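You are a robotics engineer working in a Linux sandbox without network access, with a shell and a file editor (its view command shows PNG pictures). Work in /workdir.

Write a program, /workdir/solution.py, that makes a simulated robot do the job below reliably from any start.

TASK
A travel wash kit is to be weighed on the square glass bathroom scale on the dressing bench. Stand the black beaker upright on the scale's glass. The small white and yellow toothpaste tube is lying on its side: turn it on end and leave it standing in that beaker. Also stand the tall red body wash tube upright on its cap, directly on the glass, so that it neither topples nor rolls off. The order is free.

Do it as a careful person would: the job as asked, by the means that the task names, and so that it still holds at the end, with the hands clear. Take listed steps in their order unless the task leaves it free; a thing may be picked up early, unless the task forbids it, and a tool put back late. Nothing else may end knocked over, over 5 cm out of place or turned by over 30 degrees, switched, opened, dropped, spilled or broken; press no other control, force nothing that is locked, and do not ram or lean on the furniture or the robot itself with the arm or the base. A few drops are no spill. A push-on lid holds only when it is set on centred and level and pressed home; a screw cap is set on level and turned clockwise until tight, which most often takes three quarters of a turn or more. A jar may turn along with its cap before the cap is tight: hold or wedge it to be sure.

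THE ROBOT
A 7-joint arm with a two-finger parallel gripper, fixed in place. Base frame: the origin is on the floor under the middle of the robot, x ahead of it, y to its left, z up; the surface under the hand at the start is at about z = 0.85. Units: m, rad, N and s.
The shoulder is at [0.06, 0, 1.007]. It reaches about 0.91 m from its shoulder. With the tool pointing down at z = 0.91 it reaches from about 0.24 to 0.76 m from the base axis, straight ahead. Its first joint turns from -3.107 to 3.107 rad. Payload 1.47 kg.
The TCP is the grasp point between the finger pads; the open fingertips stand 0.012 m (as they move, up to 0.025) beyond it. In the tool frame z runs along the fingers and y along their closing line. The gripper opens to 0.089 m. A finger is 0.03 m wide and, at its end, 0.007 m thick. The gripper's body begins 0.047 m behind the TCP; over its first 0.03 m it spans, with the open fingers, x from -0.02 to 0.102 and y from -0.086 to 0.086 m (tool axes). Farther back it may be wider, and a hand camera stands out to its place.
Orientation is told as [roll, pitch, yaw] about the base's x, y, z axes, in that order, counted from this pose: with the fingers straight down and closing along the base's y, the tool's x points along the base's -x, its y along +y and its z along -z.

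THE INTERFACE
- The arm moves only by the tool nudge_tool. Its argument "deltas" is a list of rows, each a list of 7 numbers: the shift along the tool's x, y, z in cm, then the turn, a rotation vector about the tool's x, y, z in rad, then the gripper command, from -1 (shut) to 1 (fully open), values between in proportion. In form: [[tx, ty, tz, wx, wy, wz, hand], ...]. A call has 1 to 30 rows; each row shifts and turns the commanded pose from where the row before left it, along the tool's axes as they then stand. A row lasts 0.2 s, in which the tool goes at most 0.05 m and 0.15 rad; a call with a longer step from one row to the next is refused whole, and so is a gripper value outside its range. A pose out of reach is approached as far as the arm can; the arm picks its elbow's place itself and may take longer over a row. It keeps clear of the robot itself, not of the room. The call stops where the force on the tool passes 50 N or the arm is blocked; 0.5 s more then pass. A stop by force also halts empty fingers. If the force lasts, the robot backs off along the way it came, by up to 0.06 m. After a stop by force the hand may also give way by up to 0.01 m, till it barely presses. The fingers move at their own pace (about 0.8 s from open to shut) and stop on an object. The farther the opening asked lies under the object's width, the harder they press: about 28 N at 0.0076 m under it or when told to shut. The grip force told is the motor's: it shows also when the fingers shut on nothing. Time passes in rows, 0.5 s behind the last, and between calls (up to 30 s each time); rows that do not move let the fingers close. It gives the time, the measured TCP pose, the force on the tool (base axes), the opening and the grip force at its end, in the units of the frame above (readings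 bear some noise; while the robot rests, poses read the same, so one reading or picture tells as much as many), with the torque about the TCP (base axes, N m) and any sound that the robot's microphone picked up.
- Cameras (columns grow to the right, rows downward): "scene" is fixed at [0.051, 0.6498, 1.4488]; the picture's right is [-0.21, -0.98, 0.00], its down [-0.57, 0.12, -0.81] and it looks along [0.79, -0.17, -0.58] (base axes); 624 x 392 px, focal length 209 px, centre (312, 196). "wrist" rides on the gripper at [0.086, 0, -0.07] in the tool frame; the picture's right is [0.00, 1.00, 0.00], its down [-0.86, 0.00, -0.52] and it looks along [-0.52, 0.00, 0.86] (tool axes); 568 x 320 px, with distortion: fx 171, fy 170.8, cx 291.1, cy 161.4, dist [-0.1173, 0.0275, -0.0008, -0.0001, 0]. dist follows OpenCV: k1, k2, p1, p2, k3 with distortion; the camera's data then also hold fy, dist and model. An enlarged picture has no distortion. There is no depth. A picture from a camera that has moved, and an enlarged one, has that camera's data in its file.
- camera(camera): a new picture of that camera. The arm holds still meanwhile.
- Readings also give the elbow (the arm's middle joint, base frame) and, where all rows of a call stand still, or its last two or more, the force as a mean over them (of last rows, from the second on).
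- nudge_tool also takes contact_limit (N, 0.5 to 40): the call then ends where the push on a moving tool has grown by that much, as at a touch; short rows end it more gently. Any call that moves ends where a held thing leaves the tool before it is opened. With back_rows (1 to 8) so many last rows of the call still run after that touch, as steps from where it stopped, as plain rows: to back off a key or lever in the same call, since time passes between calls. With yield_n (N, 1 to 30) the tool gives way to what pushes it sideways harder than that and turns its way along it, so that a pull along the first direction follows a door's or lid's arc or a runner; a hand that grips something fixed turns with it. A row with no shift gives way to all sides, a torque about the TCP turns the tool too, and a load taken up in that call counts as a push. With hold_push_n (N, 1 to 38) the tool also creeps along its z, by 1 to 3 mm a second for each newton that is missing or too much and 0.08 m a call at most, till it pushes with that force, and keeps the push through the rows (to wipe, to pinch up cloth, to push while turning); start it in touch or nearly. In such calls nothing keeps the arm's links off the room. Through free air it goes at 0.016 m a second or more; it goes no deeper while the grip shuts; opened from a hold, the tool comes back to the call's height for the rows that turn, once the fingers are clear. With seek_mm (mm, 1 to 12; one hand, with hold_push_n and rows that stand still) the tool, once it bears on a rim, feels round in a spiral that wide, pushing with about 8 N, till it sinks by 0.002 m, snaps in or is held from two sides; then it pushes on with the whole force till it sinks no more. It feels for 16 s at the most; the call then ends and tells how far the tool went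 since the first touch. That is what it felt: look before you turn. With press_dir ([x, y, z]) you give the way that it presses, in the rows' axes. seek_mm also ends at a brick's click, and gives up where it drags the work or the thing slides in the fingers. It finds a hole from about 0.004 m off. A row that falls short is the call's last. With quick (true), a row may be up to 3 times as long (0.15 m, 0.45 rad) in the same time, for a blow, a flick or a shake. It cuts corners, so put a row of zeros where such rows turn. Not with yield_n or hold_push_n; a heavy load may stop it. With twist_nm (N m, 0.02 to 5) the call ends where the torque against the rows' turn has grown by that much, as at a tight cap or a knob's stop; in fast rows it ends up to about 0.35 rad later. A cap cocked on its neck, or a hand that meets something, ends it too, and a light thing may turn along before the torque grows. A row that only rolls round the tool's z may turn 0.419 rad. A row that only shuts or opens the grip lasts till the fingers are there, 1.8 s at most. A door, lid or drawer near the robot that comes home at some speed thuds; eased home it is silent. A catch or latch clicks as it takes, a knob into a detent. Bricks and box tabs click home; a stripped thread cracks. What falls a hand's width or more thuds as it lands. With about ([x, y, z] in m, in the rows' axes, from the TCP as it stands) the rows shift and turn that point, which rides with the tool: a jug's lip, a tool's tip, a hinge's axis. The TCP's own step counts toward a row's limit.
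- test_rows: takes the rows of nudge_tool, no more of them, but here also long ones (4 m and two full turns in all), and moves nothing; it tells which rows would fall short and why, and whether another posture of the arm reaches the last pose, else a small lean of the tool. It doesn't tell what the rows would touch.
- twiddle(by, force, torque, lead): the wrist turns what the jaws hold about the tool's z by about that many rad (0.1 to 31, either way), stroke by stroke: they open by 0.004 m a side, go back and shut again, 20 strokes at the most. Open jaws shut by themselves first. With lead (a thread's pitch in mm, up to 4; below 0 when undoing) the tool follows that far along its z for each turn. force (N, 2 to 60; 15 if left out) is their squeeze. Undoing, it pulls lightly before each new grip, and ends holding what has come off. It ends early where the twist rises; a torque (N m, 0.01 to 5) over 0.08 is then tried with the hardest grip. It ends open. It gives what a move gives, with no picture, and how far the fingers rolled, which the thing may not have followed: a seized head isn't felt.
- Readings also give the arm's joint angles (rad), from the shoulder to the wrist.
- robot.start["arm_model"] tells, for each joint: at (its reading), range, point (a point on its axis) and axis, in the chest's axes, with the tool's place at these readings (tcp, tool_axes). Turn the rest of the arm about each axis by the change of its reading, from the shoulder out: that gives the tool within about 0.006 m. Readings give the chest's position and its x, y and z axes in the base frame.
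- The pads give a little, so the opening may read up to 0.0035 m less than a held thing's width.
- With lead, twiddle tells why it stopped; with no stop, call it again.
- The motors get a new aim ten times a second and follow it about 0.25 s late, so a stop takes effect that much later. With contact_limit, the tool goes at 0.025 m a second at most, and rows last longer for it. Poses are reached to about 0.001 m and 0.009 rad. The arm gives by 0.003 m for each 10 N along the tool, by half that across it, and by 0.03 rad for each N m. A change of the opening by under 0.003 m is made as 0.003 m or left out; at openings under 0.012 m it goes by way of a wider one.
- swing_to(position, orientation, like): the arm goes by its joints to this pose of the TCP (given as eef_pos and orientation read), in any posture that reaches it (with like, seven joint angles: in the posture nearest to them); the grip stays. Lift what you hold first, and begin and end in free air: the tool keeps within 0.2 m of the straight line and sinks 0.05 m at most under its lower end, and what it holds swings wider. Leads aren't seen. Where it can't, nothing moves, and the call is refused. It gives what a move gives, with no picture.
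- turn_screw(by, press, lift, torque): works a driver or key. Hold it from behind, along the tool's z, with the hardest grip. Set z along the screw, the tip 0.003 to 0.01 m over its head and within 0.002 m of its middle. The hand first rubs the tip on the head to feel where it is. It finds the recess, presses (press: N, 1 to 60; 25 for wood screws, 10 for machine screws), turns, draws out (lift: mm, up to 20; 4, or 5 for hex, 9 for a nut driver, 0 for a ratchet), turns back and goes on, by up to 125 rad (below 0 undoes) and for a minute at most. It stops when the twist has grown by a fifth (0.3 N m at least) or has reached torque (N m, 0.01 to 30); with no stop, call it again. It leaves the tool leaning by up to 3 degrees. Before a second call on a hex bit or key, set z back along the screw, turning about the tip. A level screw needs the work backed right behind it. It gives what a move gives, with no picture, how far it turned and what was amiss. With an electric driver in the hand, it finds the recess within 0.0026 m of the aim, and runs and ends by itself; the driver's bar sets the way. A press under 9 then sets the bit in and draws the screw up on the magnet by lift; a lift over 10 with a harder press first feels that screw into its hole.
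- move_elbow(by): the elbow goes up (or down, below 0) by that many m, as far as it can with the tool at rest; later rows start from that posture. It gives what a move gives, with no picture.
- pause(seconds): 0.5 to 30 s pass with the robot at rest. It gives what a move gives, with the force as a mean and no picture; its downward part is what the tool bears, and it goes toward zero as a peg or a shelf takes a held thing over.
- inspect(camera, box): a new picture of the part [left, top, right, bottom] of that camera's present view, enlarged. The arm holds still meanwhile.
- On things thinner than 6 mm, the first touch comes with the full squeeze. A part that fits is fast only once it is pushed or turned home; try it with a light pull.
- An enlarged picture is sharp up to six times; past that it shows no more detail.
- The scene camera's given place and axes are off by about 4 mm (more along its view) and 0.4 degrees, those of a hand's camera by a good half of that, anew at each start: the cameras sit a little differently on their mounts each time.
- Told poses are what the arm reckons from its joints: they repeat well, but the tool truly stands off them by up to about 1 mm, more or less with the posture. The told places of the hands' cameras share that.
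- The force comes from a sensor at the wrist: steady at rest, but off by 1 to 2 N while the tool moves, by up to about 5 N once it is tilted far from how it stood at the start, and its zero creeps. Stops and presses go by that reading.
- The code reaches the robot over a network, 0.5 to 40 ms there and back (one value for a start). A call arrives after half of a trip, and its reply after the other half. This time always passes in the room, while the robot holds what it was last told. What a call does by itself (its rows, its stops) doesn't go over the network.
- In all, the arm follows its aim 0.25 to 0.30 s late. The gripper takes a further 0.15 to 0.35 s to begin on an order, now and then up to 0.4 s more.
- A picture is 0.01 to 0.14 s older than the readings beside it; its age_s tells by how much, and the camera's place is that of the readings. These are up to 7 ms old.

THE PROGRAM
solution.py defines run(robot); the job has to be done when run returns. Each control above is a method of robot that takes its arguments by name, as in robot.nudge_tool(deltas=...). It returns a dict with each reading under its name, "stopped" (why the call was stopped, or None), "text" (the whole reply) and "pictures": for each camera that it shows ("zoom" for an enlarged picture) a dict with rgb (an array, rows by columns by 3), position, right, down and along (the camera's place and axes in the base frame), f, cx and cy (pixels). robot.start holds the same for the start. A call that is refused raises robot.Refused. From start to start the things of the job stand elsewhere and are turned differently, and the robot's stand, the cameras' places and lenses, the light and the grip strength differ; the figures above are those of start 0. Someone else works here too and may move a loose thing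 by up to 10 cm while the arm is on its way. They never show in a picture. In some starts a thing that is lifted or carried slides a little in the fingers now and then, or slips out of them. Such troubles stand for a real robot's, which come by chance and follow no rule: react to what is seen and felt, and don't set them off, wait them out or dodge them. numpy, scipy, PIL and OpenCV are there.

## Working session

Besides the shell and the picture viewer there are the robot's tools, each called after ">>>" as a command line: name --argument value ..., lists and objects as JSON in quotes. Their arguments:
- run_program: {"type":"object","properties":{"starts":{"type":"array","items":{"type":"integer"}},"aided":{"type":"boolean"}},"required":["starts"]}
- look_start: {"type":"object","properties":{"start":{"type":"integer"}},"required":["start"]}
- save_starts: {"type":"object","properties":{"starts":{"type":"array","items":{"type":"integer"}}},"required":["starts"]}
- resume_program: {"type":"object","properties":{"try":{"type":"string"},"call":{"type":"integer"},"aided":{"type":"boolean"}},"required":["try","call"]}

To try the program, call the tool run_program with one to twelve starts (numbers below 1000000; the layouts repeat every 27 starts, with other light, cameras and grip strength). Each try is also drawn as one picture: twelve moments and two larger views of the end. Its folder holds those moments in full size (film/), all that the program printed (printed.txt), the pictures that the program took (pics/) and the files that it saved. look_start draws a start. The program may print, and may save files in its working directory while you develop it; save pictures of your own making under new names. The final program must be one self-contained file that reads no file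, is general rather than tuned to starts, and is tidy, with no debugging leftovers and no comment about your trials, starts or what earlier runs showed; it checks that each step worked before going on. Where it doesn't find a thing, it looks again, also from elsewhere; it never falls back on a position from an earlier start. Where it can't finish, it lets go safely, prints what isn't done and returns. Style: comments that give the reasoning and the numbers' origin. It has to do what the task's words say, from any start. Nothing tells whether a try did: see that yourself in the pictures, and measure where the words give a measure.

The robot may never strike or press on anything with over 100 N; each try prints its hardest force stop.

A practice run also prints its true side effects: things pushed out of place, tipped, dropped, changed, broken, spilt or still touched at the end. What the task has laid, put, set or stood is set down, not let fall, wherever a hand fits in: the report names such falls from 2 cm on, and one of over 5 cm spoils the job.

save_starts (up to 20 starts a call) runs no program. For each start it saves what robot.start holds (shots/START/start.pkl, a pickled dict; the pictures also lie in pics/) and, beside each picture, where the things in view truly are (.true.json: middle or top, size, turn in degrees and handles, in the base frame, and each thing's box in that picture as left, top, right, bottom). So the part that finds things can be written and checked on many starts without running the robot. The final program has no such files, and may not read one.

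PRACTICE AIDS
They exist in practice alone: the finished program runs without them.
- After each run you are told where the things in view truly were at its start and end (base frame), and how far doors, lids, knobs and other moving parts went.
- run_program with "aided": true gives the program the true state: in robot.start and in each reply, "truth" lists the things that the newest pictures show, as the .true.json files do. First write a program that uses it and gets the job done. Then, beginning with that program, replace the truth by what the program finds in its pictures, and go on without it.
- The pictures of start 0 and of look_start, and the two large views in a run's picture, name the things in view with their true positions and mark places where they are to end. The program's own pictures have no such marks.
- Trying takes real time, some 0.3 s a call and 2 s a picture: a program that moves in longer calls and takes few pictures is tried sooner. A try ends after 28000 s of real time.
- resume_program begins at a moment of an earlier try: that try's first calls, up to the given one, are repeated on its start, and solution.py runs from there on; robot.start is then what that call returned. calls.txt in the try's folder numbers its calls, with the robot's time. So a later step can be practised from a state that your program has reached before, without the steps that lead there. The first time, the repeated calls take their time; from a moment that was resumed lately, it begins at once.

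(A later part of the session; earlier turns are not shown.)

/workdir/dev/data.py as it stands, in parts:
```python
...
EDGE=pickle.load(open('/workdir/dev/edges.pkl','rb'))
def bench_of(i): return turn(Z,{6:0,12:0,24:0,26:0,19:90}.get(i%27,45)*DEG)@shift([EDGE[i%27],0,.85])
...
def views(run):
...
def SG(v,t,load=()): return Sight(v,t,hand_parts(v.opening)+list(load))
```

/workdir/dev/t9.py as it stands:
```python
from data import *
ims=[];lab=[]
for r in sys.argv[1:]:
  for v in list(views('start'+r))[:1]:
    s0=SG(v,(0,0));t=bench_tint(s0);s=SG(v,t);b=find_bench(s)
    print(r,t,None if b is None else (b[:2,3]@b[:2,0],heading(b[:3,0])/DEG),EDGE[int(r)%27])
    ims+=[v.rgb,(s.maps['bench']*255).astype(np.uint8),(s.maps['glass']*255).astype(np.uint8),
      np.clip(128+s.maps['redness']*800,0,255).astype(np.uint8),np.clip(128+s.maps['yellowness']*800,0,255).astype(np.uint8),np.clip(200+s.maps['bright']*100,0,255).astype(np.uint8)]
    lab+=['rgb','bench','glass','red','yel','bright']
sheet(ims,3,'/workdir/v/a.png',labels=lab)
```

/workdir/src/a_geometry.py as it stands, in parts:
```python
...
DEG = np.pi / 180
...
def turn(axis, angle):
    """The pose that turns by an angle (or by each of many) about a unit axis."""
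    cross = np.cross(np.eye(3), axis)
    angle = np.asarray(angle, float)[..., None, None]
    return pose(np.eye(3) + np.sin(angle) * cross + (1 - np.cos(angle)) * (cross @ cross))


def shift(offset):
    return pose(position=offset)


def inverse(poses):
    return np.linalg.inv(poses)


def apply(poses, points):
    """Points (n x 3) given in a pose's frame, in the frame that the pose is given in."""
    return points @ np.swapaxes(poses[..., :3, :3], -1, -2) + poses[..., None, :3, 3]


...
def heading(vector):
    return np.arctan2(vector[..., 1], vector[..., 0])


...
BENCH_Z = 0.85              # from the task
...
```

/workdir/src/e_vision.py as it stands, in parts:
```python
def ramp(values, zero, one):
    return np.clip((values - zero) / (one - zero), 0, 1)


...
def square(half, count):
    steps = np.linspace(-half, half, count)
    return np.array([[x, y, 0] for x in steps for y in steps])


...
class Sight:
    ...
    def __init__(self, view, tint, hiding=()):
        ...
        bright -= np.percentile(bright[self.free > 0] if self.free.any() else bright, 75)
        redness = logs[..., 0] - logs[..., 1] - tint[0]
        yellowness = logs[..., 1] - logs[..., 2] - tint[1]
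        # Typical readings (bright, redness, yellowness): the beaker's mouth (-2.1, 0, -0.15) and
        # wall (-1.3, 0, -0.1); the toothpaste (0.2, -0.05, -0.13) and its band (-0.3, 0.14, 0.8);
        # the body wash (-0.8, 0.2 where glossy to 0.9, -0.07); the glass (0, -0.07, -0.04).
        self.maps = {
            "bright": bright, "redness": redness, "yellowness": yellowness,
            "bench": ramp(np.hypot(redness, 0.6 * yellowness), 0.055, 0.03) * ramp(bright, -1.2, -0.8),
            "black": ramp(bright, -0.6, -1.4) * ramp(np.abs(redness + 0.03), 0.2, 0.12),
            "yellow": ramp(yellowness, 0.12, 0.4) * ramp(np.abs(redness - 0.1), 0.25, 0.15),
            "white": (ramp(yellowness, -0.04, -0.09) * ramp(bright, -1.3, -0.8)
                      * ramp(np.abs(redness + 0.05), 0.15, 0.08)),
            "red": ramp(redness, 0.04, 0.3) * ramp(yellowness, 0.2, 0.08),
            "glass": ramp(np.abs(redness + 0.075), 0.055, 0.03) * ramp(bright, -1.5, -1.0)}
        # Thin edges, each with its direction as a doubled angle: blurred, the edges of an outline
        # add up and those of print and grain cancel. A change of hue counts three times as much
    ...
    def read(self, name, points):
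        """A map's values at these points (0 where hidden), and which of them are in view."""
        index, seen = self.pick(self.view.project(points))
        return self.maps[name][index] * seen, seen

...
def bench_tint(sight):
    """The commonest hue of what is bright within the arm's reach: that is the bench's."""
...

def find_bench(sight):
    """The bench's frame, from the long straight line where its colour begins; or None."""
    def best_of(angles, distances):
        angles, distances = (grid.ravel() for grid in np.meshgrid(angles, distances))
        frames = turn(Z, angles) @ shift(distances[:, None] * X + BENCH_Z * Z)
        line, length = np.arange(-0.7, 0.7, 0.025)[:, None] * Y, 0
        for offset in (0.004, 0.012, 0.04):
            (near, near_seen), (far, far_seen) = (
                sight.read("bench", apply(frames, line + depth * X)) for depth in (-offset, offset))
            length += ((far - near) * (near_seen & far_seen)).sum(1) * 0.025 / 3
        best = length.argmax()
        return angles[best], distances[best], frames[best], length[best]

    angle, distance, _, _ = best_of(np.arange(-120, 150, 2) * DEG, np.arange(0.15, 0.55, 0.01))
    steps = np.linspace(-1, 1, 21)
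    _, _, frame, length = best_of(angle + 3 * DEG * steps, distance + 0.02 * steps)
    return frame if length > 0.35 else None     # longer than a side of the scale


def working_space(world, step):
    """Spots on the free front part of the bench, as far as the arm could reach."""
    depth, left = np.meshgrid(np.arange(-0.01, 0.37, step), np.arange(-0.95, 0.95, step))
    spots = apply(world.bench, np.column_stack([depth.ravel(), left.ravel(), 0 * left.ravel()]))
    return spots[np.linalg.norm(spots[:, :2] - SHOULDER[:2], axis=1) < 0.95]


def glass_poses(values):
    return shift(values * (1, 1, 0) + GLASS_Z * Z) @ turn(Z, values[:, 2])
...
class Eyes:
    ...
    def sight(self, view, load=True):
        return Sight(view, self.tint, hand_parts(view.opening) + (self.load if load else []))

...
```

View /workdir/v/a.png

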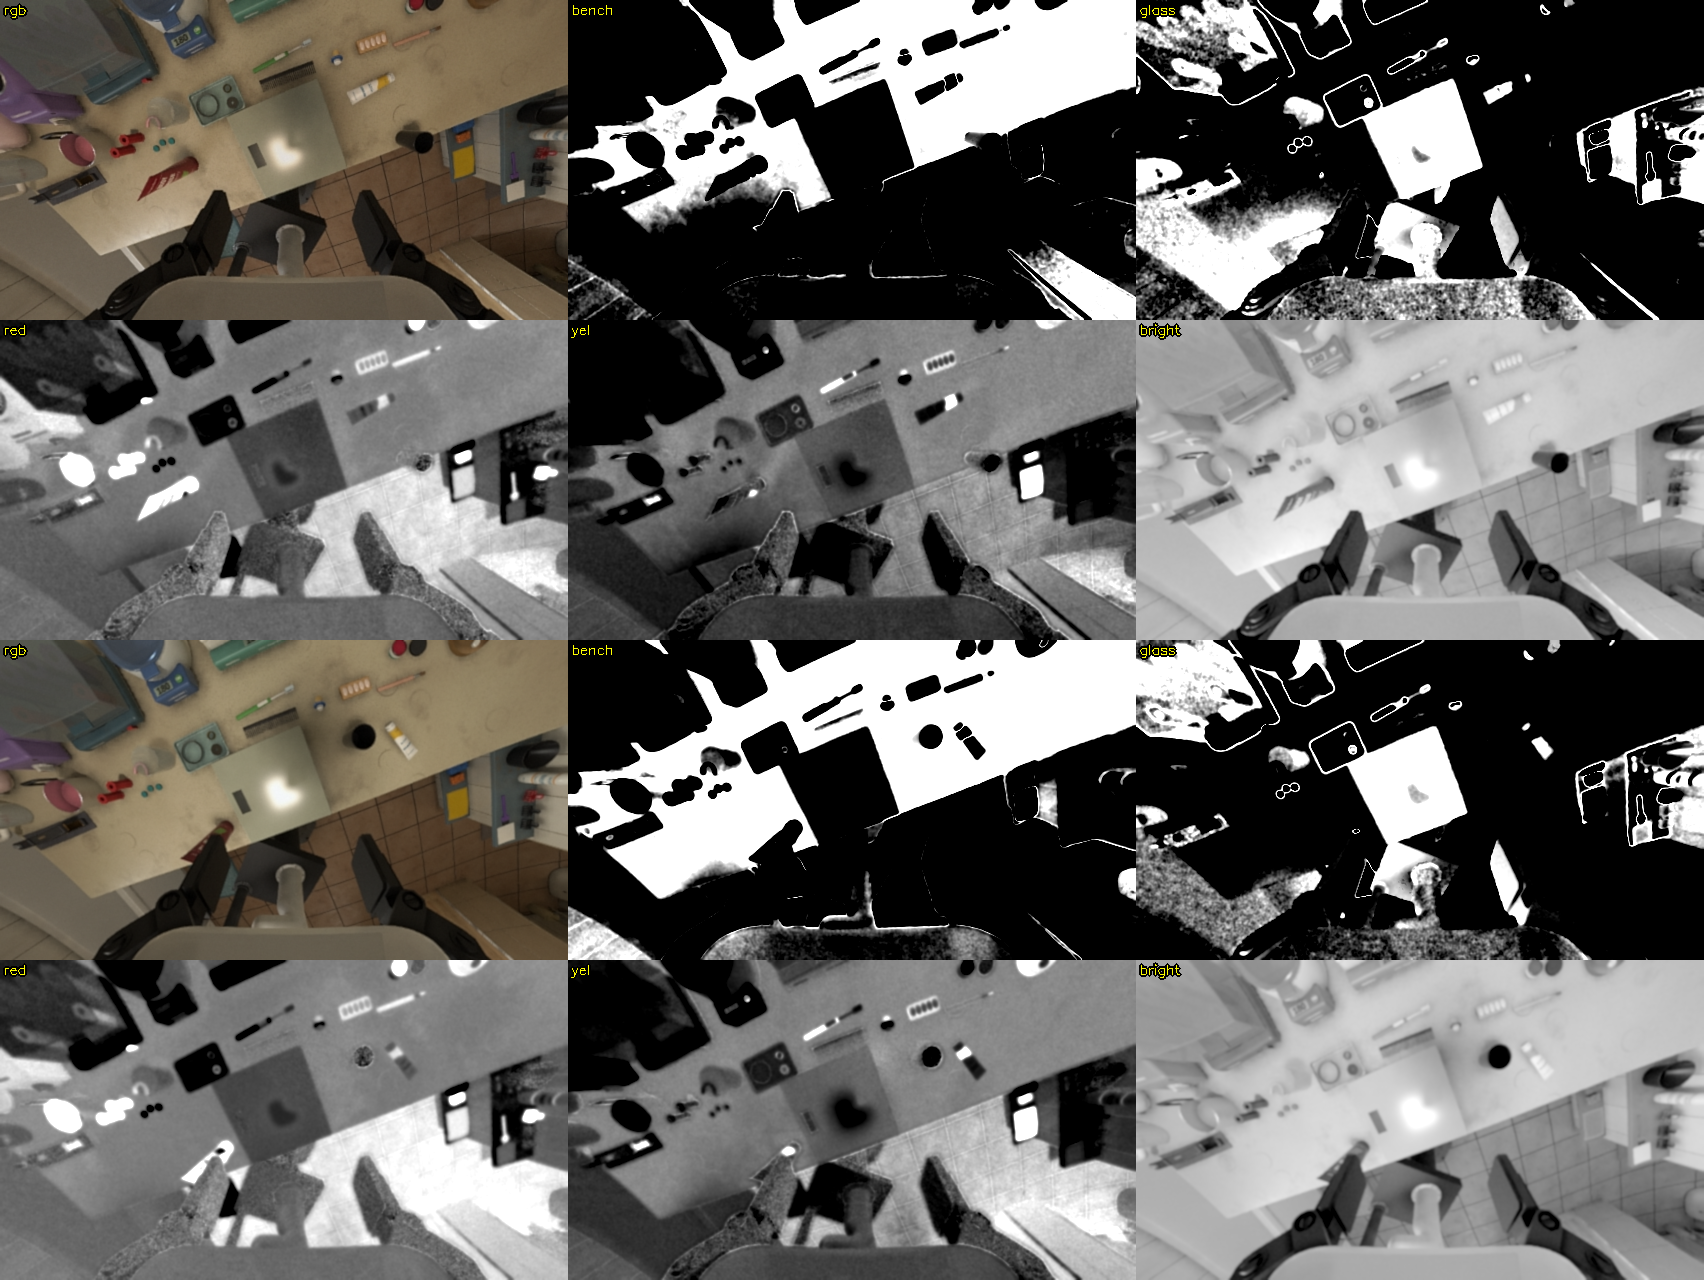

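```bash
cd /workdir/dev && python notes.py start56 | grep -v swing_to | cut -c1-170 | grep -B3 -A3 scale_unmoved | head -120
```

```text
      fit in_hand beaker [0.469 0.157 0.895] up e0.76 c0.80 s0.38 err [-0.  0.  1.]
      fit in_hand beaker [0.469 0.157 0.895] up e0.77 c0.80 s0.39 err [-0.  0.  0.]
     in_hand beaker -> [0.    0.    0.073]
41 camera scale_unmoved 
      fit scale_unmoved [0.44  0.198 0.875] up e0.34 c0.93 s0.23 
     scale_unmoved -> False
42 nudge_tool t61 [0.641 0.058 0.969] op 0.0607 F [-0.2  0.1 -0.4] 
43 nudge_tool t64 [0.641 0.059 0.923] op 0.0607 F [0.3 0.2 1.1] 
44 nudge_tool t65 [0.641 0.058 0.922] op 0.0883 F [-0.1  0.1 -0.2] 
--
      fit in_hand beaker [0.468 0.157 0.896] up e0.64 c0.89 s0.36 err [-1. -0. -1.]
      fit in_hand beaker [0.469 0.156 0.896] up e0.65 c0.90 s0.38 err [-0. -2. -2.]
     in_hand beaker -> [0.    0.    0.073]
85 camera scale_unmoved 
      fit scale_unmoved [0.422 0.205 0.875] up e0.15 c1.00 s0.11 
     scale_unmoved -> False
86 nudge_tool t125 [0.641 0.058 0.966] op 0.0607 F [-0.2  0.  -0.4] 
87 nudge_tool t127 [0.64  0.059 0.922] op 0.0607 F [ 0.   0.  -0.3] 
88 nudge_tool t129 [0.64  0.059 0.922] op 0.0883 F [0.  0.  0.2] 
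--
      fit in_hand beaker [0.47  0.155 0.895] up e0.68 c0.95 s0.36 err [-0.  0.  0.]
      fit in_hand beaker [0.469 0.156 0.893] up e0.72 c0.95 s0.40 err [-2.  1. -1.]
     in_hand beaker -> [ 0.    -0.     0.073]
126 camera scale_unmoved 
      fit scale_unmoved [0.421 0.204 0.875] up e0.61 c1.00 s0.63 
     scale_unmoved -> True
127 nudge_tool t178 [0.471 0.155 0.968] op 0.0592 F [ 0.   0.  -0.4] 
128 nudge_tool t179 [0.471 0.156 0.956] op 0.0592 F [-0.3  0.  -0.3] 
129 nudge_tool t182 [0.471 0.155 0.949] op 0.0592 F [-0.2 -0.1  0.4] stopped in row 9: the force on the tool changed by as much as was asked; the commanded pose now lies 
--
      fit in_hand body wash tube [0.418 0.315 0.896] up e0.53 c0.77 s0.64 err [1. 5. 1.]
      fit in_hand body wash tube [0.415 0.311 0.892] up e0.65 c0.84 s0.71 err [-1.  2. -4.]
     in_hand body wash tube -> [-0.005 -0.     0.178]
216 camera scale_unmoved 
      fit scale_unmoved [0.419 0.209 0.875] up e0.75 c0.93 s0.82 
     scale_unmoved -> True
217 nudge_tool t309 [0.418 0.317 1.072] op 0.0184 F [ 0.  -0.1 -2.3] 
218 nudge_tool t311 [0.418 0.317 1.06 ] op 0.0184 F [-0.1  0.  -2.1] 
219 nudge_tool t314 [0.418 0.318 1.049] op 0.0184 F [-0.3 -0.2 -1.7] stopped in row 14: the force on the tool changed by as much as was asked; the commanded pose now lies
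```

```bash
cd /workdir/dev && python notes.py start54 | cut -c1-150
```

```text
0 start t0 [0.332 0.353 1.169] op 0.0888 F [0. 0. 0.] 
      fit start [0.333 0.352 1.166] ly e0.78 c0.82 s1.00 
1 swing_to t3 [0.474 0.175 1.27 ] op 0.0888 F [-0.1  0.   0.1] 
2 camera search 
      fit search [0.458 0.176 0.875] up e0.84 c0.99 s1.00 
      fit find beaker [ 0.624 -0.036  0.85 ] up e0.72 c0.84 s1.00 err [ 2.  2. -1.]
      fit find beaker [0.316 0.116 0.85 ] up e0.35 c0.88 s1.00 err [-306.  154.   -1.]
      fit find beaker [ 0.624 -0.036  0.85 ] up e0.72 c0.84 s1.00 err [ 2.  2. -1.]
      fit find beaker [ 0.598 -0.001  0.874] ly e0.53 c0.78 s1.00 err [ -0.  -4. -21.]
      fit find beaker [ 0.598 -0.001  0.874] ly e0.53 c0.78 s1.00 err [ -0.  -4. -21.]
      fit find beaker [0.263 0.162 0.874] ly e0.60 c0.99 s1.00 err [-338.  158.  -21.]
3 inspect find beaker [340, 90, 435, 144]
      fit find beaker [ 0.624 -0.037  0.85 ] up e0.87 c0.86 s1.00 err [ 2.  1. -1.]
      fit find beaker [ 0.624 -0.037  0.85 ] up e0.87 c0.86 s1.00 err [ 2.  1. -1.]
      fit find beaker [ 0.608 -0.     0.874] ly e0.52 c0.85 s1.00 err [  4.  -6. -21.]
      fit find beaker [ 0.608 -0.     0.874] ly e0.52 c0.85 s1.00 err [  4.  -6. -21.]
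     find beaker -> [ 0.624 -0.037  0.85 ]
4 inspect in_beaker [345, 92, 439, 145]
      fit in_beaker [ 0.608 -0.036  0.855] up e0.45 c0.00 s1.00 err [-14.   2.   4.]
     in_beaker -> None
      fit find toothpaste tube [0.078 0.764 0.85 ] up e0.51 c0.57 s1.00 err [-731.  895.   53.]
      fit find toothpaste tube [ 0.831 -0.125  0.85 ] up e0.16 c0.36 s1.00 err [22.  6. 53.]
      fit find toothpaste tube [ 0.873 -0.162  0.866] ly e0.78 c0.78 s1.00 err [ 4. -1. -5.]
      fit find toothpaste tube [0.066 0.789 0.866] ly e0.54 c0.49 s1.00 err [-785.  972.   -5.]
5 inspect find toothpaste tube [389, 37, 484, 100]
      fit find toothpaste tube [ 0.872 -0.161  0.866] ly e0.93 c0.77 s1.00 err [ 3. -1. -5.]
     find toothpaste tube -> [ 0.872 -0.161  0.866]
      fit find body wash tube [0.219 0.518 0.85 ] up e0.75 c0.82 s1.00 err [ 8.  0. -0.]
      fit find body wash tube [0.185 0.551 0.85 ] up e0.42 c0.72 s1.00 err [-26.  33.  -0.]
      fit find body wash tube [0.241 0.497 0.85 ] up e0.52 c0.77 s1.00 err [ 30. -21.  -0.]
      fit find body wash tube [0.155 0.573 0.879] ly e0.62 c0.90 s1.00 err [-131.  121.  -87.]
      fit find body wash tube [0.194 0.541 0.879] ly e0.72 c0.80 s1.00 err [-86.  96. -87.]
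      fit find body wash tube [0.193 0.543 0.879] ly e0.72 c0.81 s1.00 err [-87.  98. -87.]
6 inspect find body wash tube [74, 150, 183, 218]
      fit find body wash tube [0.216 0.519 0.85 ] up e0.77 c0.83 s1.00 err [ 5.  1. -0.]
      fit find body wash tube [0.204 0.535 0.879] ly e0.46 c0.80 s1.00 err [-75.  91. -87.]
      fit find body wash tube [0.204 0.535 0.879] ly e0.46 c0.80 s1.00 err [-75.  91. -87.]
      fit find body wash tube [0.152 0.566 0.879] ly e0.54 c0.91 s1.00 err [-134.  115.  -87.]
      fit find body wash tube [0.231 0.507 0.85 ] up e0.41 c0.75 s1.00 err [ 20. -11.  -0.]
     find body wash tube -> [0.216 0.519 0.85 ]
    search -> ['beaker', 'body wash tube', 'scale', 'toothpaste tube'] (array([0.21 , 0.211]), 45)
7 swing_to t11 [ 0.624 -0.037  1.003] op 0.0888 F [ 0.  -0.2  0.2] 
8 inspect recheck beaker [232, 99, 350, 218]
      fit recheck beaker [ 0.624 -0.039  0.85 ] up e0.86 c0.92 s1.00 err [ 2. -1. -1.]
     recheck beaker -> [ 0.624 -0.039  0.85 ]
9 nudge_tool t12 [ 0.624 -0.039  1.003] op 0.0888 F [-0.2 -0.2  0.2] 
10 nudge_tool t16 [ 0.623 -0.039  0.923] op 0.0888 F [-0.2 -0.1 -0.2] 
11 inspect recheck beaker [185, 117, 400, 318]
      fit recheck beaker [ 0.623 -0.039  0.85 ] up e0.78 c0.90 s0.66 err [ 1. -1. -1.]
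     recheck beaker -> [ 0.623 -0.039  0.85 ]
12 nudge_tool t18 [ 0.623 -0.039  0.923] op 0.0608 F [0.1 0.1 0.3] 
13 nudge_tool t20 [ 0.623 -0.04   0.968] op 0.0608 F [-0.1  0.2 -0.6] 
14 inspect in_hand beaker [172, 112, 418, 320]
      fit in_hand beaker [ 0.623 -0.039  0.895] up e0.70 c0.93 s0.33 err [ 0. -1. -0.]
      fit in_hand beaker [ 0.624 -0.04   0.896] up e0.72 c0.93 s0.33 err [ 1. -1.  0.]
     in_hand beaker -> [-0.    -0.     0.073]
15 nudge_tool t26 [0.51  0.123 0.969] op 0.0608 F [ 0.1  0.  -0.4] 
16 inspect in_hand beaker [172, 112, 418, 320]
      fit in_hand beaker [0.511 0.123 0.896] up e0.68 c0.86 s0.32 err [ 1. -1.  0.]
      fit in_hand beaker [0.511 0.123 0.894] up e0.69 c0.86 s0.35 err [ 1. -0. -1.]
     in_hand beaker -> [-0.    -0.     0.073]
17 camera scale_unmoved 
      fit scale_unmoved [0.458 0.173 0.875] up e0.84 c0.98 s0.70 
     scale_unmoved -> True
18 nudge_tool t27 [0.51  0.122 0.968] op 0.0608 F [ 0.   0.1 -0.5] 
19 nudge_tool t28 [0.511 0.123 0.954] op 0.0608 F [-0.2  0.1 -0.4] 
20 nudge_tool t31 [0.511 0.123 0.948] op 0.0608 F [ 0.1 -0.1  0.4] stopped in row 9: the force on the tool changed by as much as was asked; the comman
21 nudge_tool t32 [0.511 0.123 0.948] op 0.0888 F [0.  0.2 0. ] 
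22 nudge_tool t34 [0.511 0.123 1.023] op 0.0888 F [-0.4  0.2 -0.1] 
23 swing_to t36 [0.472 0.182 1.27 ] op 0.0888 F [-0.5 -0.2 -0.1] 
24 camera search 
      fit search [0.458 0.175 0.875] up e0.84 c0.96 s1.00 
      fit find beaker [0.513 0.126 0.875] up e0.75 c0.86 s1.00 err [ 3.  2. -1.]
      fit find beaker [0.313 0.118 0.85 ] up e0.34 c0.89 s1.00 err [-197.   -6.  -26.]
      fit find beaker [0.313 0.118 0.85 ] up e0.34 c0.89 s1.00 err [-197.   -6.  -26.]
      fit find beaker [0.454 0.145 0.899] ly e0.42 c0.72 s1.00 err [-15.  -2. -21.]
      fit find beaker [0.55  0.171 0.899] ly e0.42 c0.75 s1.00 err [ 13.   8. -21.]
      fit find beaker [0.562 0.075 0.899] ly e0.38 c0.75 s1.00 err [ 13. -22. -21.]
25 inspect find beaker [274, 108, 368, 161]
      fit find beaker [0.513 0.125 0.875] up e0.90 c0.85 s1.00 err [ 3.  1. -1.]
     find beaker -> [0.513 0.125 0.875]
26 inspect in_beaker [275, 111, 369, 165]
      fit in_beaker [0.526 0.142 0.88 ] up e0.42 c0.46 s1.00 err [16. 18.  4.]
     in_beaker -> None
      fit find toothpaste tube [0.079 0.765 0.85 ] up e0.48 c0.56 s1.00 err [-730.  896.   53.]
      fit find toothpaste tube [ 0.832 -0.126  0.85 ] up e0.15 c0.36 s1.00 err [23.  5. 53.]
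      fit find toothpaste tube [ 0.872 -0.162  0.866] ly e0.78 c0.78 s1.00 err [ 4. -0. -5.]
      fit find toothpaste tube [0.067 0.79  0.866] ly e0.48 c0.51 s1.00 err [-784.  973.   -5.]
27 inspect find toothpaste tube [392, 41, 487, 103]
      fit find toothpaste tube [ 0.872 -0.162  0.866] ly e0.93 c0.76 s1.00 err [ 3. -1. -5.]
     find toothpaste tube -> [ 0.872 -0.162  0.866]
      fit find body wash tube [0.219 0.518 0.85 ] up e0.76 c0.82 s1.00 err [ 8.  0. -0.]
      fit find body wash tube [0.183 0.551 0.85 ] up e0.44 c0.72 s1.00 err [-28.  33.  -0.]
      fit find body wash tube [0.287 0.621 0.85 ] up e0.40 c0.74 s1.00 err [ 76. 103.  -0.]
      fit find body wash tube [0.2   0.533 0.879] ly e0.73 c0.77 s1.00 err [-79.  88. -87.]
      fit find body wash tube [0.165 0.579 0.879] ly e0.64 c0.86 s1.00 err [-126.  122.  -87.]
      fit find body wash tube [0.04  0.737 0.879] ly e0.46 c0.77 s1.00 err [-114.  135.  -87.]
28 inspect find body wash tube [76, 149, 184, 216]
      fit find body wash tube [0.216 0.519 0.85 ] up e0.77 c0.85 s1.00 err [ 5.  1. -0.]
      fit find body wash tube [0.222 0.514 0.879] ly e0.72 c0.72 s1.00 err [-65.  62. -87.]
      fit find body wash tube [0.156 0.564 0.879] ly e0.52 c0.89 s1.00 err [-131.  111.  -87.]
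      fit find body wash tube [0.048 0.729 0.879] ly e0.35 c0.76 s1.00 err [-106.  128.  -87.]
     find body wash tube -> [0.216 0.519 0.85 ]
    search -> ['beaker', 'body wash tube', 'scale', 'toothpaste tube'] (array([0.21 , 0.211]), 45)
29 nudge_tool t42 [0.472 0.182 1.27 ] op 0.0627 F [-0.3  0.   0. ] 
30 swing_to t43 [0.657 0.073 1.131] op 0.0627 F [-0.5  0.1  0.5] 
31 swing_to t45 [ 0.745 -0.097  0.955] op 0.0627 F [-0.3  0.1  0.2] 
32 inspect recheck toothpaste tube [243, 12, 338, 189]
      fit recheck toothpaste tube [ 0.873 -0.161  0.866] ly e0.81 c0.88 s1.00 err [ 4. -1. -5.]
     recheck toothpaste tube -> [ 0.873 -0.161  0.866]
33 nudge_tool t47 [ 0.744 -0.099  0.953] op 0.0627 F [-0.3  0.2  0.2] 
34 nudge_tool t50 [ 0.771 -0.11   0.878] op 0.0627 F [-0.3  0.   0.4] 
35 inspect recheck toothpaste tube [231, 0, 353, 258]
      fit recheck toothpaste tube [ 0.872 -0.161  0.866] ly e0.81 c0.92 s1.00 err [ 3. -0. -5.]
     recheck toothpaste tube -> [ 0.872 -0.161  0.866]
36 nudge_tool t52 [ 0.77  -0.11   0.878] op 0.0371 F [-0.2 -0.2  0.7] 
37 nudge_tool t54 [ 0.77  -0.11   0.923] op 0.0371 F [-0.3  0.  -0.4] 
38 inspect in_hand toothpaste tube [217, 0, 363, 265]
      fit in_hand toothpaste tube [ 0.873 -0.16   0.91 ] ly e0.73 c0.88 s0.82 err [ 3. -1. -5.]
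      fit in_hand toothpaste tube [ 0.873 -0.161  0.908] ly e0.76 c0.91 s0.85 err [ 3. -2. -5.]
     in_hand toothpaste tube -> [0.103 0.    0.053]
39 nudge_tool t61 [0.617 0.034 1.077] op 0.0371 F [-0.3  0.  -0.5] 
40 nudge_tool t64 [0.519 0.103 1.102] op 0.0371 F [ 0.2 -0.2 -0.3] 
41 inspect in_hand toothpaste tube [217, 0, 363, 265]
      fit in_hand toothpaste tube [0.511 0.128 0.992] up e0.73 c0.66 s0.84 err [-1.  5.  0.]
      fit in_hand toothpaste tube [0.509 0.138 0.995] up e0.80 c0.63 s0.82 err [-2. 11.  3.]
     in_hand toothpaste tube -> [0.103 0.    0.053]
42 inspect recheck beaker [0, 0, 568, 58]
      fit recheck beaker [0.511 0.123 0.875] up e0.62 c0.42 s0.29 err [ 1. -1. -1.]
     recheck beaker -> [0.511 0.123 0.875]
43 nudge_tool t65 [0.518 0.099 1.103] op 0.0371 F [ 0.   0.1 -0.2] 
44 nudge_tool t70 [0.517 0.1   1.   ] op 0.0371 F [0. 0. 0.] 
45 nudge_tool t72 [0.517 0.1   0.993] op 0.0371 F [-0.2 -0.3 -0.1] 
46 nudge_tool t73 [0.517 0.1   0.993] op 0.0621 F [-0.2 -0.2  0.5] 
47 nudge_tool t75 [0.536 0.029 1.013] op 0.0621 F [-0.1  0.1  0.1] 
48 nudge_tool t76 [0.536 0.029 1.013] op 0.0888 F [-0.2  0.2  0.5] 
49 swing_to t77 [0.511 0.123 1.095] op 0.0888 F [-0.1  0.2  0.4] 
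50 swing_to t78 [0.472 0.182 1.27 ] op 0.0888 F [-0.3  0.   0. ] 
51 camera search 
      fit search [0.458 0.175 0.875] up e0.83 c0.97 s1.00 
      fit find beaker [0.512 0.125 0.875] up e0.80 c0.75 s1.00 err [ 2.  1. -1.]
      fit find beaker [0.315 0.118 0.85 ] up e0.37 c0.87 s1.00 err [-195.   -6.  -26.]
      fit find beaker [0.315 0.118 0.85 ] up e0.37 c0.87 s1.00 err [-195.   -6.  -26.]
      fit find beaker [0.256 0.164 0.874] ly e0.59 c0.99 s1.00 err [-232.   -2.  -46.]
      fit find beaker [0.256 0.164 0.874] ly e0.59 c0.99 s1.00 err [-232.   -2.  -46.]
      fit find beaker [0.456 0.148 0.899] ly e0.44 c0.56 s1.00 err [-12.   3. -21.]
52 inspect find beaker [273, 108, 368, 162]
      fit find beaker [0.511 0.124 0.875] up e0.85 c0.81 s1.00 err [ 1.  0. -1.]
     find beaker -> [0.511 0.124 0.875]
53 inspect in_beaker [275, 112, 369, 165]
      fit in_beaker [0.512 0.126 0.88 ] up e0.79 c1.00 s1.00 err [2. 2. 4.]
     in_beaker -> [0.512 0.126 0.88 ]
      fit find body wash tube [0.219 0.519 0.85 ] up e0.75 c0.81 s1.00 err [ 8.  1. -0.]
      fit find body wash tube [0.184 0.551 0.85 ] up e0.44 c0.71 s1.00 err [-27.  33.  -0.]
      fit find body wash tube [0.282 0.619 0.85 ] up e0.42 c0.69 s1.00 err [ 71. 101.  -0.]
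      fit find body wash tube [0.198 0.54  0.879] ly e0.75 c0.78 s1.00 err [-83.  94. -87.]
      fit find body wash tube [0.158 0.57  0.879] ly e0.62 c0.88 s1.00 err [-130.  117.  -87.]
      fit find body wash tube [0.158 0.571 0.879] ly e0.61 c0.88 s1.00 err [-130.  118.  -87.]
54 inspect find body wash tube [75, 149, 184, 216]
      fit find body wash tube [0.216 0.519 0.85 ] up e0.77 c0.84 s1.00 err [ 5.  1. -0.]
      fit find body wash tube [0.22  0.515 0.879] ly e0.56 c0.76 s1.00 err [-60.  70. -87.]
      fit find body wash tube [0.156 0.563 0.879] ly e0.55 c0.89 s1.00 err [-131.  111.  -87.]
      fit find body wash tube [0.156 0.563 0.879] ly e0.55 c0.89 s1.00 err [-131.  111.  -87.]
     find body wash tube -> [0.216 0.519 0.85 ]
    search -> ['beaker', 'body wash tube', 'scale', 'toothpaste tube'] (array([0.21 , 0.211]), 45)
55 nudge_tool t84 [0.472 0.181 1.27 ] op 0.0568 F [-0.2  0.2  0.3] 
56 swing_to t85 [0.393 0.377 1.192] op 0.0568 F [-0.4  0.   0.1] 
57 swing_to t87 [0.216 0.518 1.103] op 0.0568 F [-0.4  0.1  0.1] 
58 inspect recheck body wash tube [241, 86, 336, 229]
      fit recheck body wash tube [0.215 0.523 0.85 ] up e0.62 c0.49 s1.00 err [ 4.  5. -0.]
     recheck body wash tube -> [0.215 0.523 0.85 ]
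59 nudge_tool t89 [0.214 0.524 1.103] op 0.0568 F [-0.2  0.1  0.2] 
60 nudge_tool t93 [0.216 0.524 1.023] op 0.0568 F [-0.3  0.1  0.4] 
61 inspect recheck body wash tube [224, 96, 354, 320]
      fit recheck body wash tube [0.214 0.522 0.85 ] up e0.64 c0.57 s0.71 err [ 3.  4. -0.]
     recheck body wash tube -> [0.214 0.522 0.85 ]
62 nudge_tool t95 [0.215 0.524 1.023] op 0.0189 F [-0.5  0.3  0.4] 
63 nudge_tool t97 [0.216 0.523 1.068] op 0.0160 F [-0.5  0.1 -2. ] 
64 inspect in_hand body wash tube [207, 91, 381, 320]
      fit in_hand body wash tube [0.216 0.524 0.895] up e0.56 c0.64 s0.56 err [3. 6. 7.]
      fit in_hand body wash tube [0.215 0.52  0.886] up e0.71 c0.65 s0.67 err [ 2.  2. -3.]
     in_hand body wash tube -> [-0.005 -0.     0.183]
65 nudge_tool t103 [0.46  0.281 1.078] op 0.0125 F [-0.3  0.  -2.2] 
66 inspect in_hand body wash tube [219, 93, 365, 320]
      fit in_hand body wash tube [0.457 0.281 0.895] up e0.61 c0.48 s0.60 err [4. 2. 7.]
      fit in_hand body wash tube [0.456 0.28  0.887] up e0.65 c0.54 s0.73 err [ 4.  2. -1.]
     in_hand body wash tube -> [-0.005 -0.     0.183]
67 camera scale_unmoved 
      fit scale_unmoved [0.457 0.175 0.875] up e0.79 c0.94 s0.86 
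     scale_unmoved -> True
68 nudge_tool t105 [0.46  0.282 1.078] op 0.0125 F [-0.6  0.1 -2. ] 
69 nudge_tool t106 [0.46  0.282 1.065] op 0.0125 F [-0.4 -0.1 -0.9] 
70 nudge_tool t107 [0.46  0.282 1.065] op 0.0125 F [-0.5  0.  -1.5] stopped in row 3: the force on the tool changed by as much as was asked; the comma
71 nudge_tool t108 [0.46  0.282 1.066] op 0.0573 F [-0.4  0.   0.2] 
72 nudge_tool t110 [0.46  0.282 1.14 ] op 0.0573 F [-0.4  0.1 -0.2] 
73 nudge_tool t111 [0.46  0.282 1.14 ] op 0.0888 F [-0.2  0.   0.1] 
74 swing_to t112 [0.472 0.181 1.269] op 0.0888 F [-0.3  0.1  0.2] 
75 camera search 
      fit search [0.458 0.176 0.875] up e0.74 c0.88 s1.00 
      fit find beaker [0.513 0.125 0.875] up e0.81 c0.76 s1.00 err [ 3.  1. -1.]
      fit find beaker [0.314 0.118 0.85 ] up e0.34 c0.88 s1.00 err [-196.   -6.  -26.]
      fit find beaker [0.267 0.12  0.85 ] up e0.26 c0.82 s1.00 err [-243.   -4.  -26.]
      fit find beaker [0.26  0.165 0.874] ly e0.58 c0.99 s1.00 err [-228.   -1.  -46.]
      fit find beaker [0.345 0.065 0.874] ly e0.32 c0.94 s1.00 err [-204.  -32.  -46.]
      fit find beaker [0.456 0.147 0.899] ly e0.49 c0.53 s1.00 err [-12.   2. -21.]
76 inspect find beaker [273, 109, 368, 162]
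      fit find beaker [0.511 0.125 0.875] up e0.87 c0.80 s1.00 err [ 1.  1. -1.]
      fit find beaker [0.455 0.144 0.899] ly e0.34 c0.72 s1.00 err [-13.  -2. -21.]
     find beaker -> [0.511 0.125 0.875]
77 inspect in_beaker [274, 112, 369, 165]
      fit in_beaker [0.512 0.126 0.88 ] up e0.79 c1.00 s1.00 err [2. 2. 4.]
     in_beaker -> [0.512 0.126 0.88 ]
      fit find body wash tube [0.286 0.622 0.85 ] up e0.41 c0.74 s1.00 err [-169.  344.  -25.]
      fit find body wash tube [0.458 0.279 0.875] up e0.74 c0.67 s1.00 err [ 3.  1. -0.]
      fit find body wash tube [0.285 0.623 0.85 ] up e0.41 c0.74 s1.00 err [-170.  345.  -25.]
      fit find body wash tube [0.332 0.557 0.879] ly e0.31 c0.60 s1.00 err [-179.  363. -112.]
      fit find body wash tube [0.202 0.707 0.879] ly e0.40 c0.74 s1.00 err [-291.  522. -112.]
      fit find body wash tube [0.059 0.744 0.879] ly e0.51 c0.57 s1.00 err [-329.  540. -112.]
78 inspect find body wash tube [197, 98, 291, 174]
      fit find body wash tube [0.458 0.279 0.875] up e0.83 c0.71 s1.00 err [ 3.  1. -0.]
     find body wash tube -> [0.458 0.279 0.875]
    search -> ['beaker', 'body wash tube', 'scale', 'toothpaste tube'] (array([0.21 , 0.211]), 45)
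```

```bash
cd /workdir && python - <<'EOF'
import re
p='src/e_vision.py';s=open(p).read()
old=s[s.index('def find_bench(sight):'):s.index('def working_space')]
new='''def find_bench(sight):
    """The bench's frame, from the long straight line where its colour begins; or None."""
    line = np.arange(-0.7, 0.7, 0.02)[:, None] * Y

    def frames_of(angles, distances):
        angles, distances = (grid.ravel() for grid in np.meshgrid(angles, distances))
        return turn(Z, angles) @ shift(distances[:, None] * X + BENCH_Z * Z)

    def length(frames, offsets):
        """For how many metres the bench's colour shows behind the line and not before it."""
        total = 0
        for offset in offsets:
            (near, near_seen), (far, far_seen) = (
                sight.read("bench", apply(frames, line + depth * X)) for depth in (-offset, offset))
            total += ((far - near) * (near_seen & far_seen)).sum(1) * 0.02 / len(offsets)
        return total

    # Wide bands tell the edge from a row of things on the bench, narrow ones tell where it runs.
    frames = frames_of(np.arange(-120, 150, 2) * DEG, np.arange(0.15, 0.55, 0.01))
    rough = frames[length(frames, (0.01, 0.03, 0.06, 0.1, 0.15)).argmax()]
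    steps = np.linspace(-1, 1, 31)
    frames = frames_of(heading(rough[:3, 0]) + 4.5 * DEG * steps, np.hypot(*rough[:2, 3]) + 0.045 * steps)
    lengths = length(frames, (0.004, 0.008, 0.02))
    return frames[lengths.argmax()] if lengths.max() > 0.3 else None    # more than a side of the scale


'''
s=s.replace(old,new)
s=s.replace('''"bench": ramp(np.hypot(redness, 0.6 * yellowness), 0.055, 0.03) * ramp(bright, -1.2, -0.8),''',
'''"bench": (ramp(np.abs(redness - 0.25 * yellowness), 0.045, 0.025)
                      * ramp(np.abs(yellowness + 0.05), 0.16, 0.11) * ramp(bright, -1.2, -0.8)),''')
open(p,'w').write(s)
EOF
cd dev && cat > t10.py <<'EOF'
from data import *
for r in sys.argv[1:]:
  o=''
  for v in [v for v in views('start'+r) if v.tag in('search','survey') and not v.zoom][:6]:
    s0=SG(v,(0,0));t=bench_tint(s0);s=SG(v,t);b=find_bench(s);b0=bench_of(int(r))
    o+=' | '+('None' if b is None else '%3.0f %4.1f'%(1000*(b[:2,3]@b[:2,0]-EDGE[int(r)%27]),(heading(b[:3,0])-heading(b0[:3,0]))/DEG))
  print(r,o)
EOF
python t10.py 54 55 56 57 28 31 37 51 27; python t9.py 57 56
```

```text
54  | None |   9 -0.4 |   8 -0.1 |   5  0.2
55  |  -3  0.4 |   0  0.1 |   0  0.1 |  -2  0.2
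56  | None | None | None |   7  0.4 |   5 -0.5 |   7  0.4
57  |  -1  0.2 |  -2 -1.1 | None |  -3 -0.4 | None
28  | None |   0  0.7 |   1  0.1 |  -3  1.0 |  -3  1.0 |  -9  1.6
31  | None |  -7  0.4 |  -7 -0.4 | -10  1.0 |  -7  0.7 |  -9  0.9
37  | None |  10 -0.4 |   6  0.2 |   7  0.2 |   7 -0.1 |   7  0.2
51  | None | None |   2 -0.6 | None | None | 295 -38.6
27  |   5  0.2
57 [0.14 0.27] (np.float64(0.29500000000000015), np.float64(45.199999999999996)) 0.29600000000000015
56 [0.102 0.239] None 0.28600000000000014
```

```bash
cd /workdir/dev && cat > t10.py <<'EOF'
from data import *
import inspect
src=open('/workdir/src/e_vision.py').read()
f=src[src.index('def find_bench(sight):'):src.index('def working_space')]
f=f[:f.rindex('    return')]+'    return frames[lengths.argmax()],lengths.max(),length(rough[None],(0.01, 0.03, 0.06, 0.1, 0.15))[0]\n'
exec(f)
for r in sys.argv[1:]:
  o=''
  for v in [v for v in views('start'+r) if v.tag in('search','survey') and not v.zoom][:6]:
    s0=SG(v,(0,0));t=bench_tint(s0);s=SG(v,t);b,l,l2=find_bench(s);b0=bench_of(int(r))
    o+=' | '+('%3.0f %4.1f %.2f %.2f'%(1000*(b[:2,3]@b[:2,0]-EDGE[int(r)%27]),(heading(b[:3,0])-heading(b0[:3,0]))/DEG,l,l2))
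  print(r,o)
EOF
python t10.py 54 55 56 57 28 31 37 51 27; python t9.py 54 51
```

```text
54  | 272 -39.5 0.29 0.41 |   9 -0.4 0.43 0.43 |   8 -0.1 0.43 0.44 |   5  0.2 0.43 0.44
55  |  -3  0.4 0.45 0.46 |   0  0.1 0.48 0.47 |   0  0.1 0.49 0.46 |  -2  0.2 0.47 0.48
56  | 260 -39.3 0.26 0.45 | 253 -40.1 0.30 0.47 |  60 38.9 0.27 0.53 |   7  0.4 0.56 0.43 |   5 -0.5 0.65 0.57 |   7  0.4 0.57 0.43
57  |  -1  0.2 0.35 0.43 |  -2 -1.1 0.50 0.44 | 229 -19.4 0.25 0.36 |  -3 -0.4 0.61 0.60 |  -6 -139.9 0.14 0.36
28  | -143 -142.6 0.19 0.38 |   0  0.7 0.44 0.44 |   1  0.1 0.54 0.54 |  -3  1.0 0.44 0.44 |  -3  1.0 0.45 0.45 |  -9  1.6 0.44 0.43
31  | -134 -134.5 0.23 0.36 |  -7  0.4 0.43 0.41 |  -7 -0.4 0.60 0.54 | -10  1.0 0.45 0.45 |  -7  0.7 0.45 0.45 |  -9  0.9 0.46 0.46
37  | -51 -129.9 0.16 0.32 |  10 -0.4 0.44 0.47 |   6  0.2 0.62 0.60 |   7  0.2 0.47 0.50 |   7 -0.1 0.49 0.50 |   7  0.2 0.46 0.51
51  | 298 -38.3 0.29 0.47 |  96 32.1 0.19 0.38 |   2 -0.6 0.69 0.54 | 298 -38.6 0.30 0.49 | 299 -38.6 0.29 0.49 | 295 -38.6 0.30 0.48
27  |   5  0.2 0.46 0.42
54 [0.11  0.248] None 0.29200000000000015
51 [0.072 0.206] None 0.23800000000000007
```

View /workdir/v/a.png

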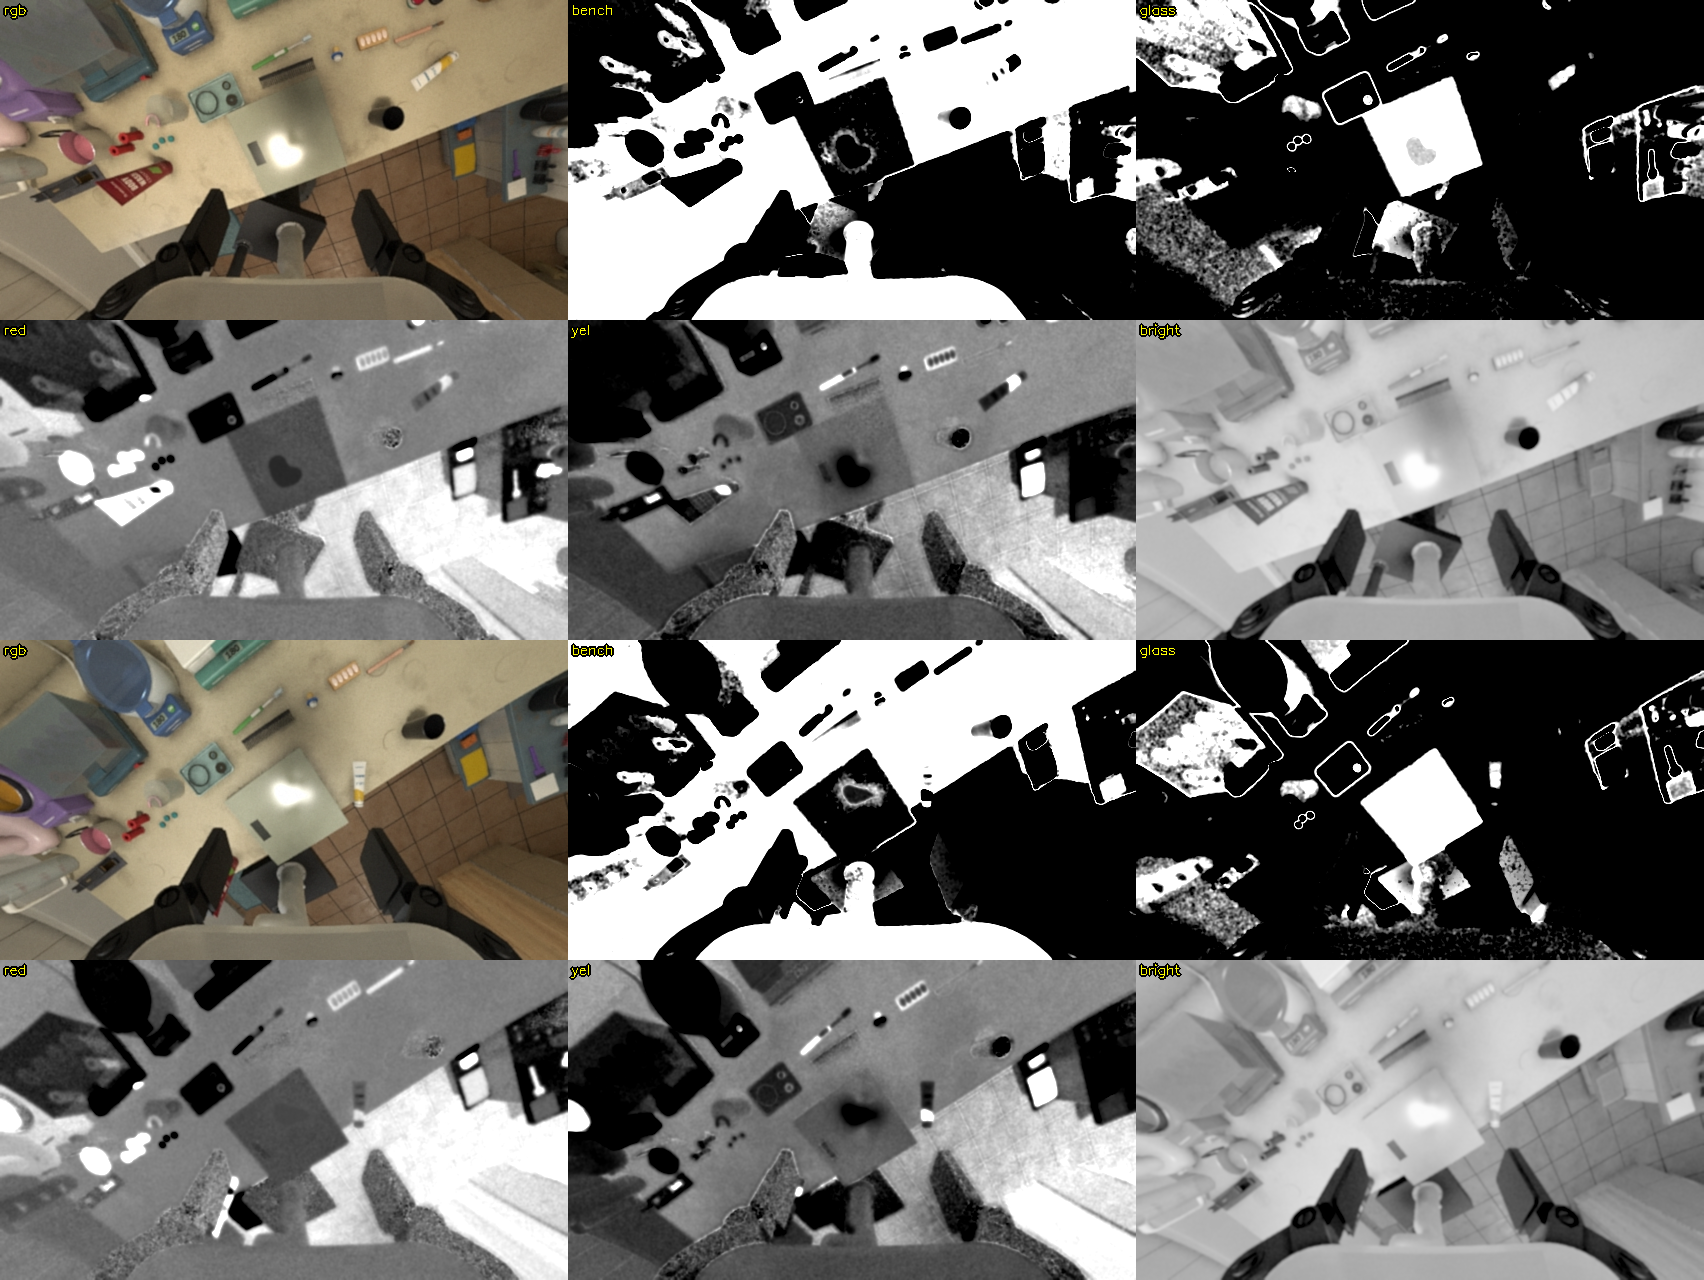

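```bash
cd /workdir && python - <<'EOF'
p='src/e_vision.py';s=open(p).read()
old=s[s.index('def find_bench(sight):'):s.index('def working_space')]
new='''def find_bench(sight):
    """The bench's frame, from the long straight line where its colour begins; or None."""
    line = np.arange(-0.7, 0.7, 0.02)[:, None] * Y
    spots = square(0.9, 45) + BENCH_Z * Z
    spots = spots[sight.read("bench", spots)[0] > 0.5]

    def frames_of(angles, distances):
        angles, distances = (grid.ravel() for grid in np.meshgrid(angles, distances))
        return turn(Z, angles) @ shift(distances[:, None] * X + BENCH_Z * Z)

    def step(name, frames, offset):
        """By how much a map's values rise across the line, at each point along it."""
        (near, near_seen), (far, far_seen) = (
            sight.read(name, apply(frames, line + depth * X)) for depth in (-offset, offset))
        return (far - near) * (near_seen & far_seen)

    # Along a row of things the colour begins too, but much of the bench lies before that.
    frames = frames_of(np.arange(-120, 150, 2) * DEG, np.arange(0.15, 0.55, 0.01))
    before = (apply(inverse(frames), spots)[..., 0] < -0.02).sum(1) / max(len(spots), 1)
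    lengths = sum(step("bench", frames, offset).sum(1) for offset in (0.008, 0.02, 0.04)) * 0.02 / 3
    best = np.argmax(lengths - 2 * before)
    if lengths[best] - 2 * before[best] < 0.2:
        return None
    # Gloss can wash the colour out near the edge, so the drop in brightness tells where it runs.
    steps = np.linspace(-1, 1, 31)
    frames = frames_of(heading(frames[best, :3, 0]) + 4.5 * DEG * steps,
                       np.hypot(*frames[best, :2, 3]) + 0.045 * steps)
    return frames[sum(np.clip(step("bright", frames, offset), -0.15, 0.15).sum(1)
                      for offset in (0.003, 0.007)).argmax()]


'''
s=s.replace(old,new)
s=s.replace('''"bench": (ramp(np.abs(redness - 0.25 * yellowness), 0.045, 0.025)
                      * ramp(np.abs(yellowness + 0.05), 0.16, 0.11) * ramp(bright, -1.2, -0.8)),''',
'''"bench": ramp(np.hypot(redness, 0.6 * yellowness), 0.055, 0.03) * ramp(bright, -1.2, -0.8),''')
open(p,'w').write(s)
EOF
cd dev && cat > t10.py <<'EOF'
from data import *
import inspect
src=open('/workdir/src/e_vision.py').read()
f=src[src.index('def find_bench(sight):'):src.index('def working_space')]
f=f.replace('    if lengths[best] -','    global L;L=(lengths[best],before[best])\n    if lengths[best] -')
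exec(f)
for r in sys.argv[1:]:
  o=''
  for v in [v for v in views('start'+r) if v.tag in('search','survey') and not v.zoom][:6]:
    s0=SG(v,(0,0));t=bench_tint(s0);s=SG(v,t);b=find_bench(s);b0=bench_of(int(r))
    o+=' | '+('None     ' if b is None else '%3.0f %4.1f '%(1000*(b[:2,3]@b[:2,0]-EDGE[int(r)%27]),(heading(b[:3,0])-heading(b0[:3,0]))/DEG))+'%.2f %.2f'%L
  print(r,o)
EOF
time python t10.py 54 55 56 57 28 31 37 51 27
```

```text
54  |  11 -0.6 0.52 0.03 |  11 -0.6 0.54 0.03 |  11 -0.3 0.52 0.03 |   8 -0.6 0.52 0.03
55  |   3 -0.6 0.55 0.02 |   3 -0.2 0.46 0.01 |   6 -0.5 0.48 0.01 |   6 -0.8 0.46 0.01
56  |  12 -0.1 0.54 0.03 |   8 -0.1 0.61 0.06 |  11  0.1 0.78 0.05 |   5  0.9 0.41 0.03 |   4 -0.1 0.61 0.06 |   7  0.4 0.39 0.09
57  |   6 -0.2 0.39 0.03 |   2  0.2 0.47 0.09 | -15  0.1 0.34 0.04 |  -3 -0.1 0.41 0.05 | None     0.23 0.04
28  | -137 -142.3 0.35 0.04 |   3  0.1 0.46 0.02 |   4  0.7 0.56 0.05 |   6 -0.2 0.48 0.02 |   6 -0.2 0.48 0.03 |   6 -0.2 0.48 0.03
31  | -127 -135.6 0.27 0.01 | -10  1.0 0.43 0.07 |  -1  0.8 0.72 0.07 |  -3  0.2 0.50 0.03 |   0  0.2 0.49 0.03 |   0 -0.1 0.51 0.03
37  | None     0.21 0.05 | -23  2.9 0.43 0.05 |   7  0.4 0.76 0.08 |   7 -0.1 0.59 0.00 |   7  0.2 0.61 0.00 |   7  0.2 0.64 0.01
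51  |  12  0.0 0.43 0.04 |   6 -0.9 0.57 0.03 |  11  0.6 0.60 0.04 |  12 -0.3 0.44 0.04 |  12 -0.6 0.46 0.04 |   9 -0.3 0.46 0.04
27  |  10 -0.8 0.49 0.03
real	0m22.556s
user	0m21.744s
sys	0m0.858s
```

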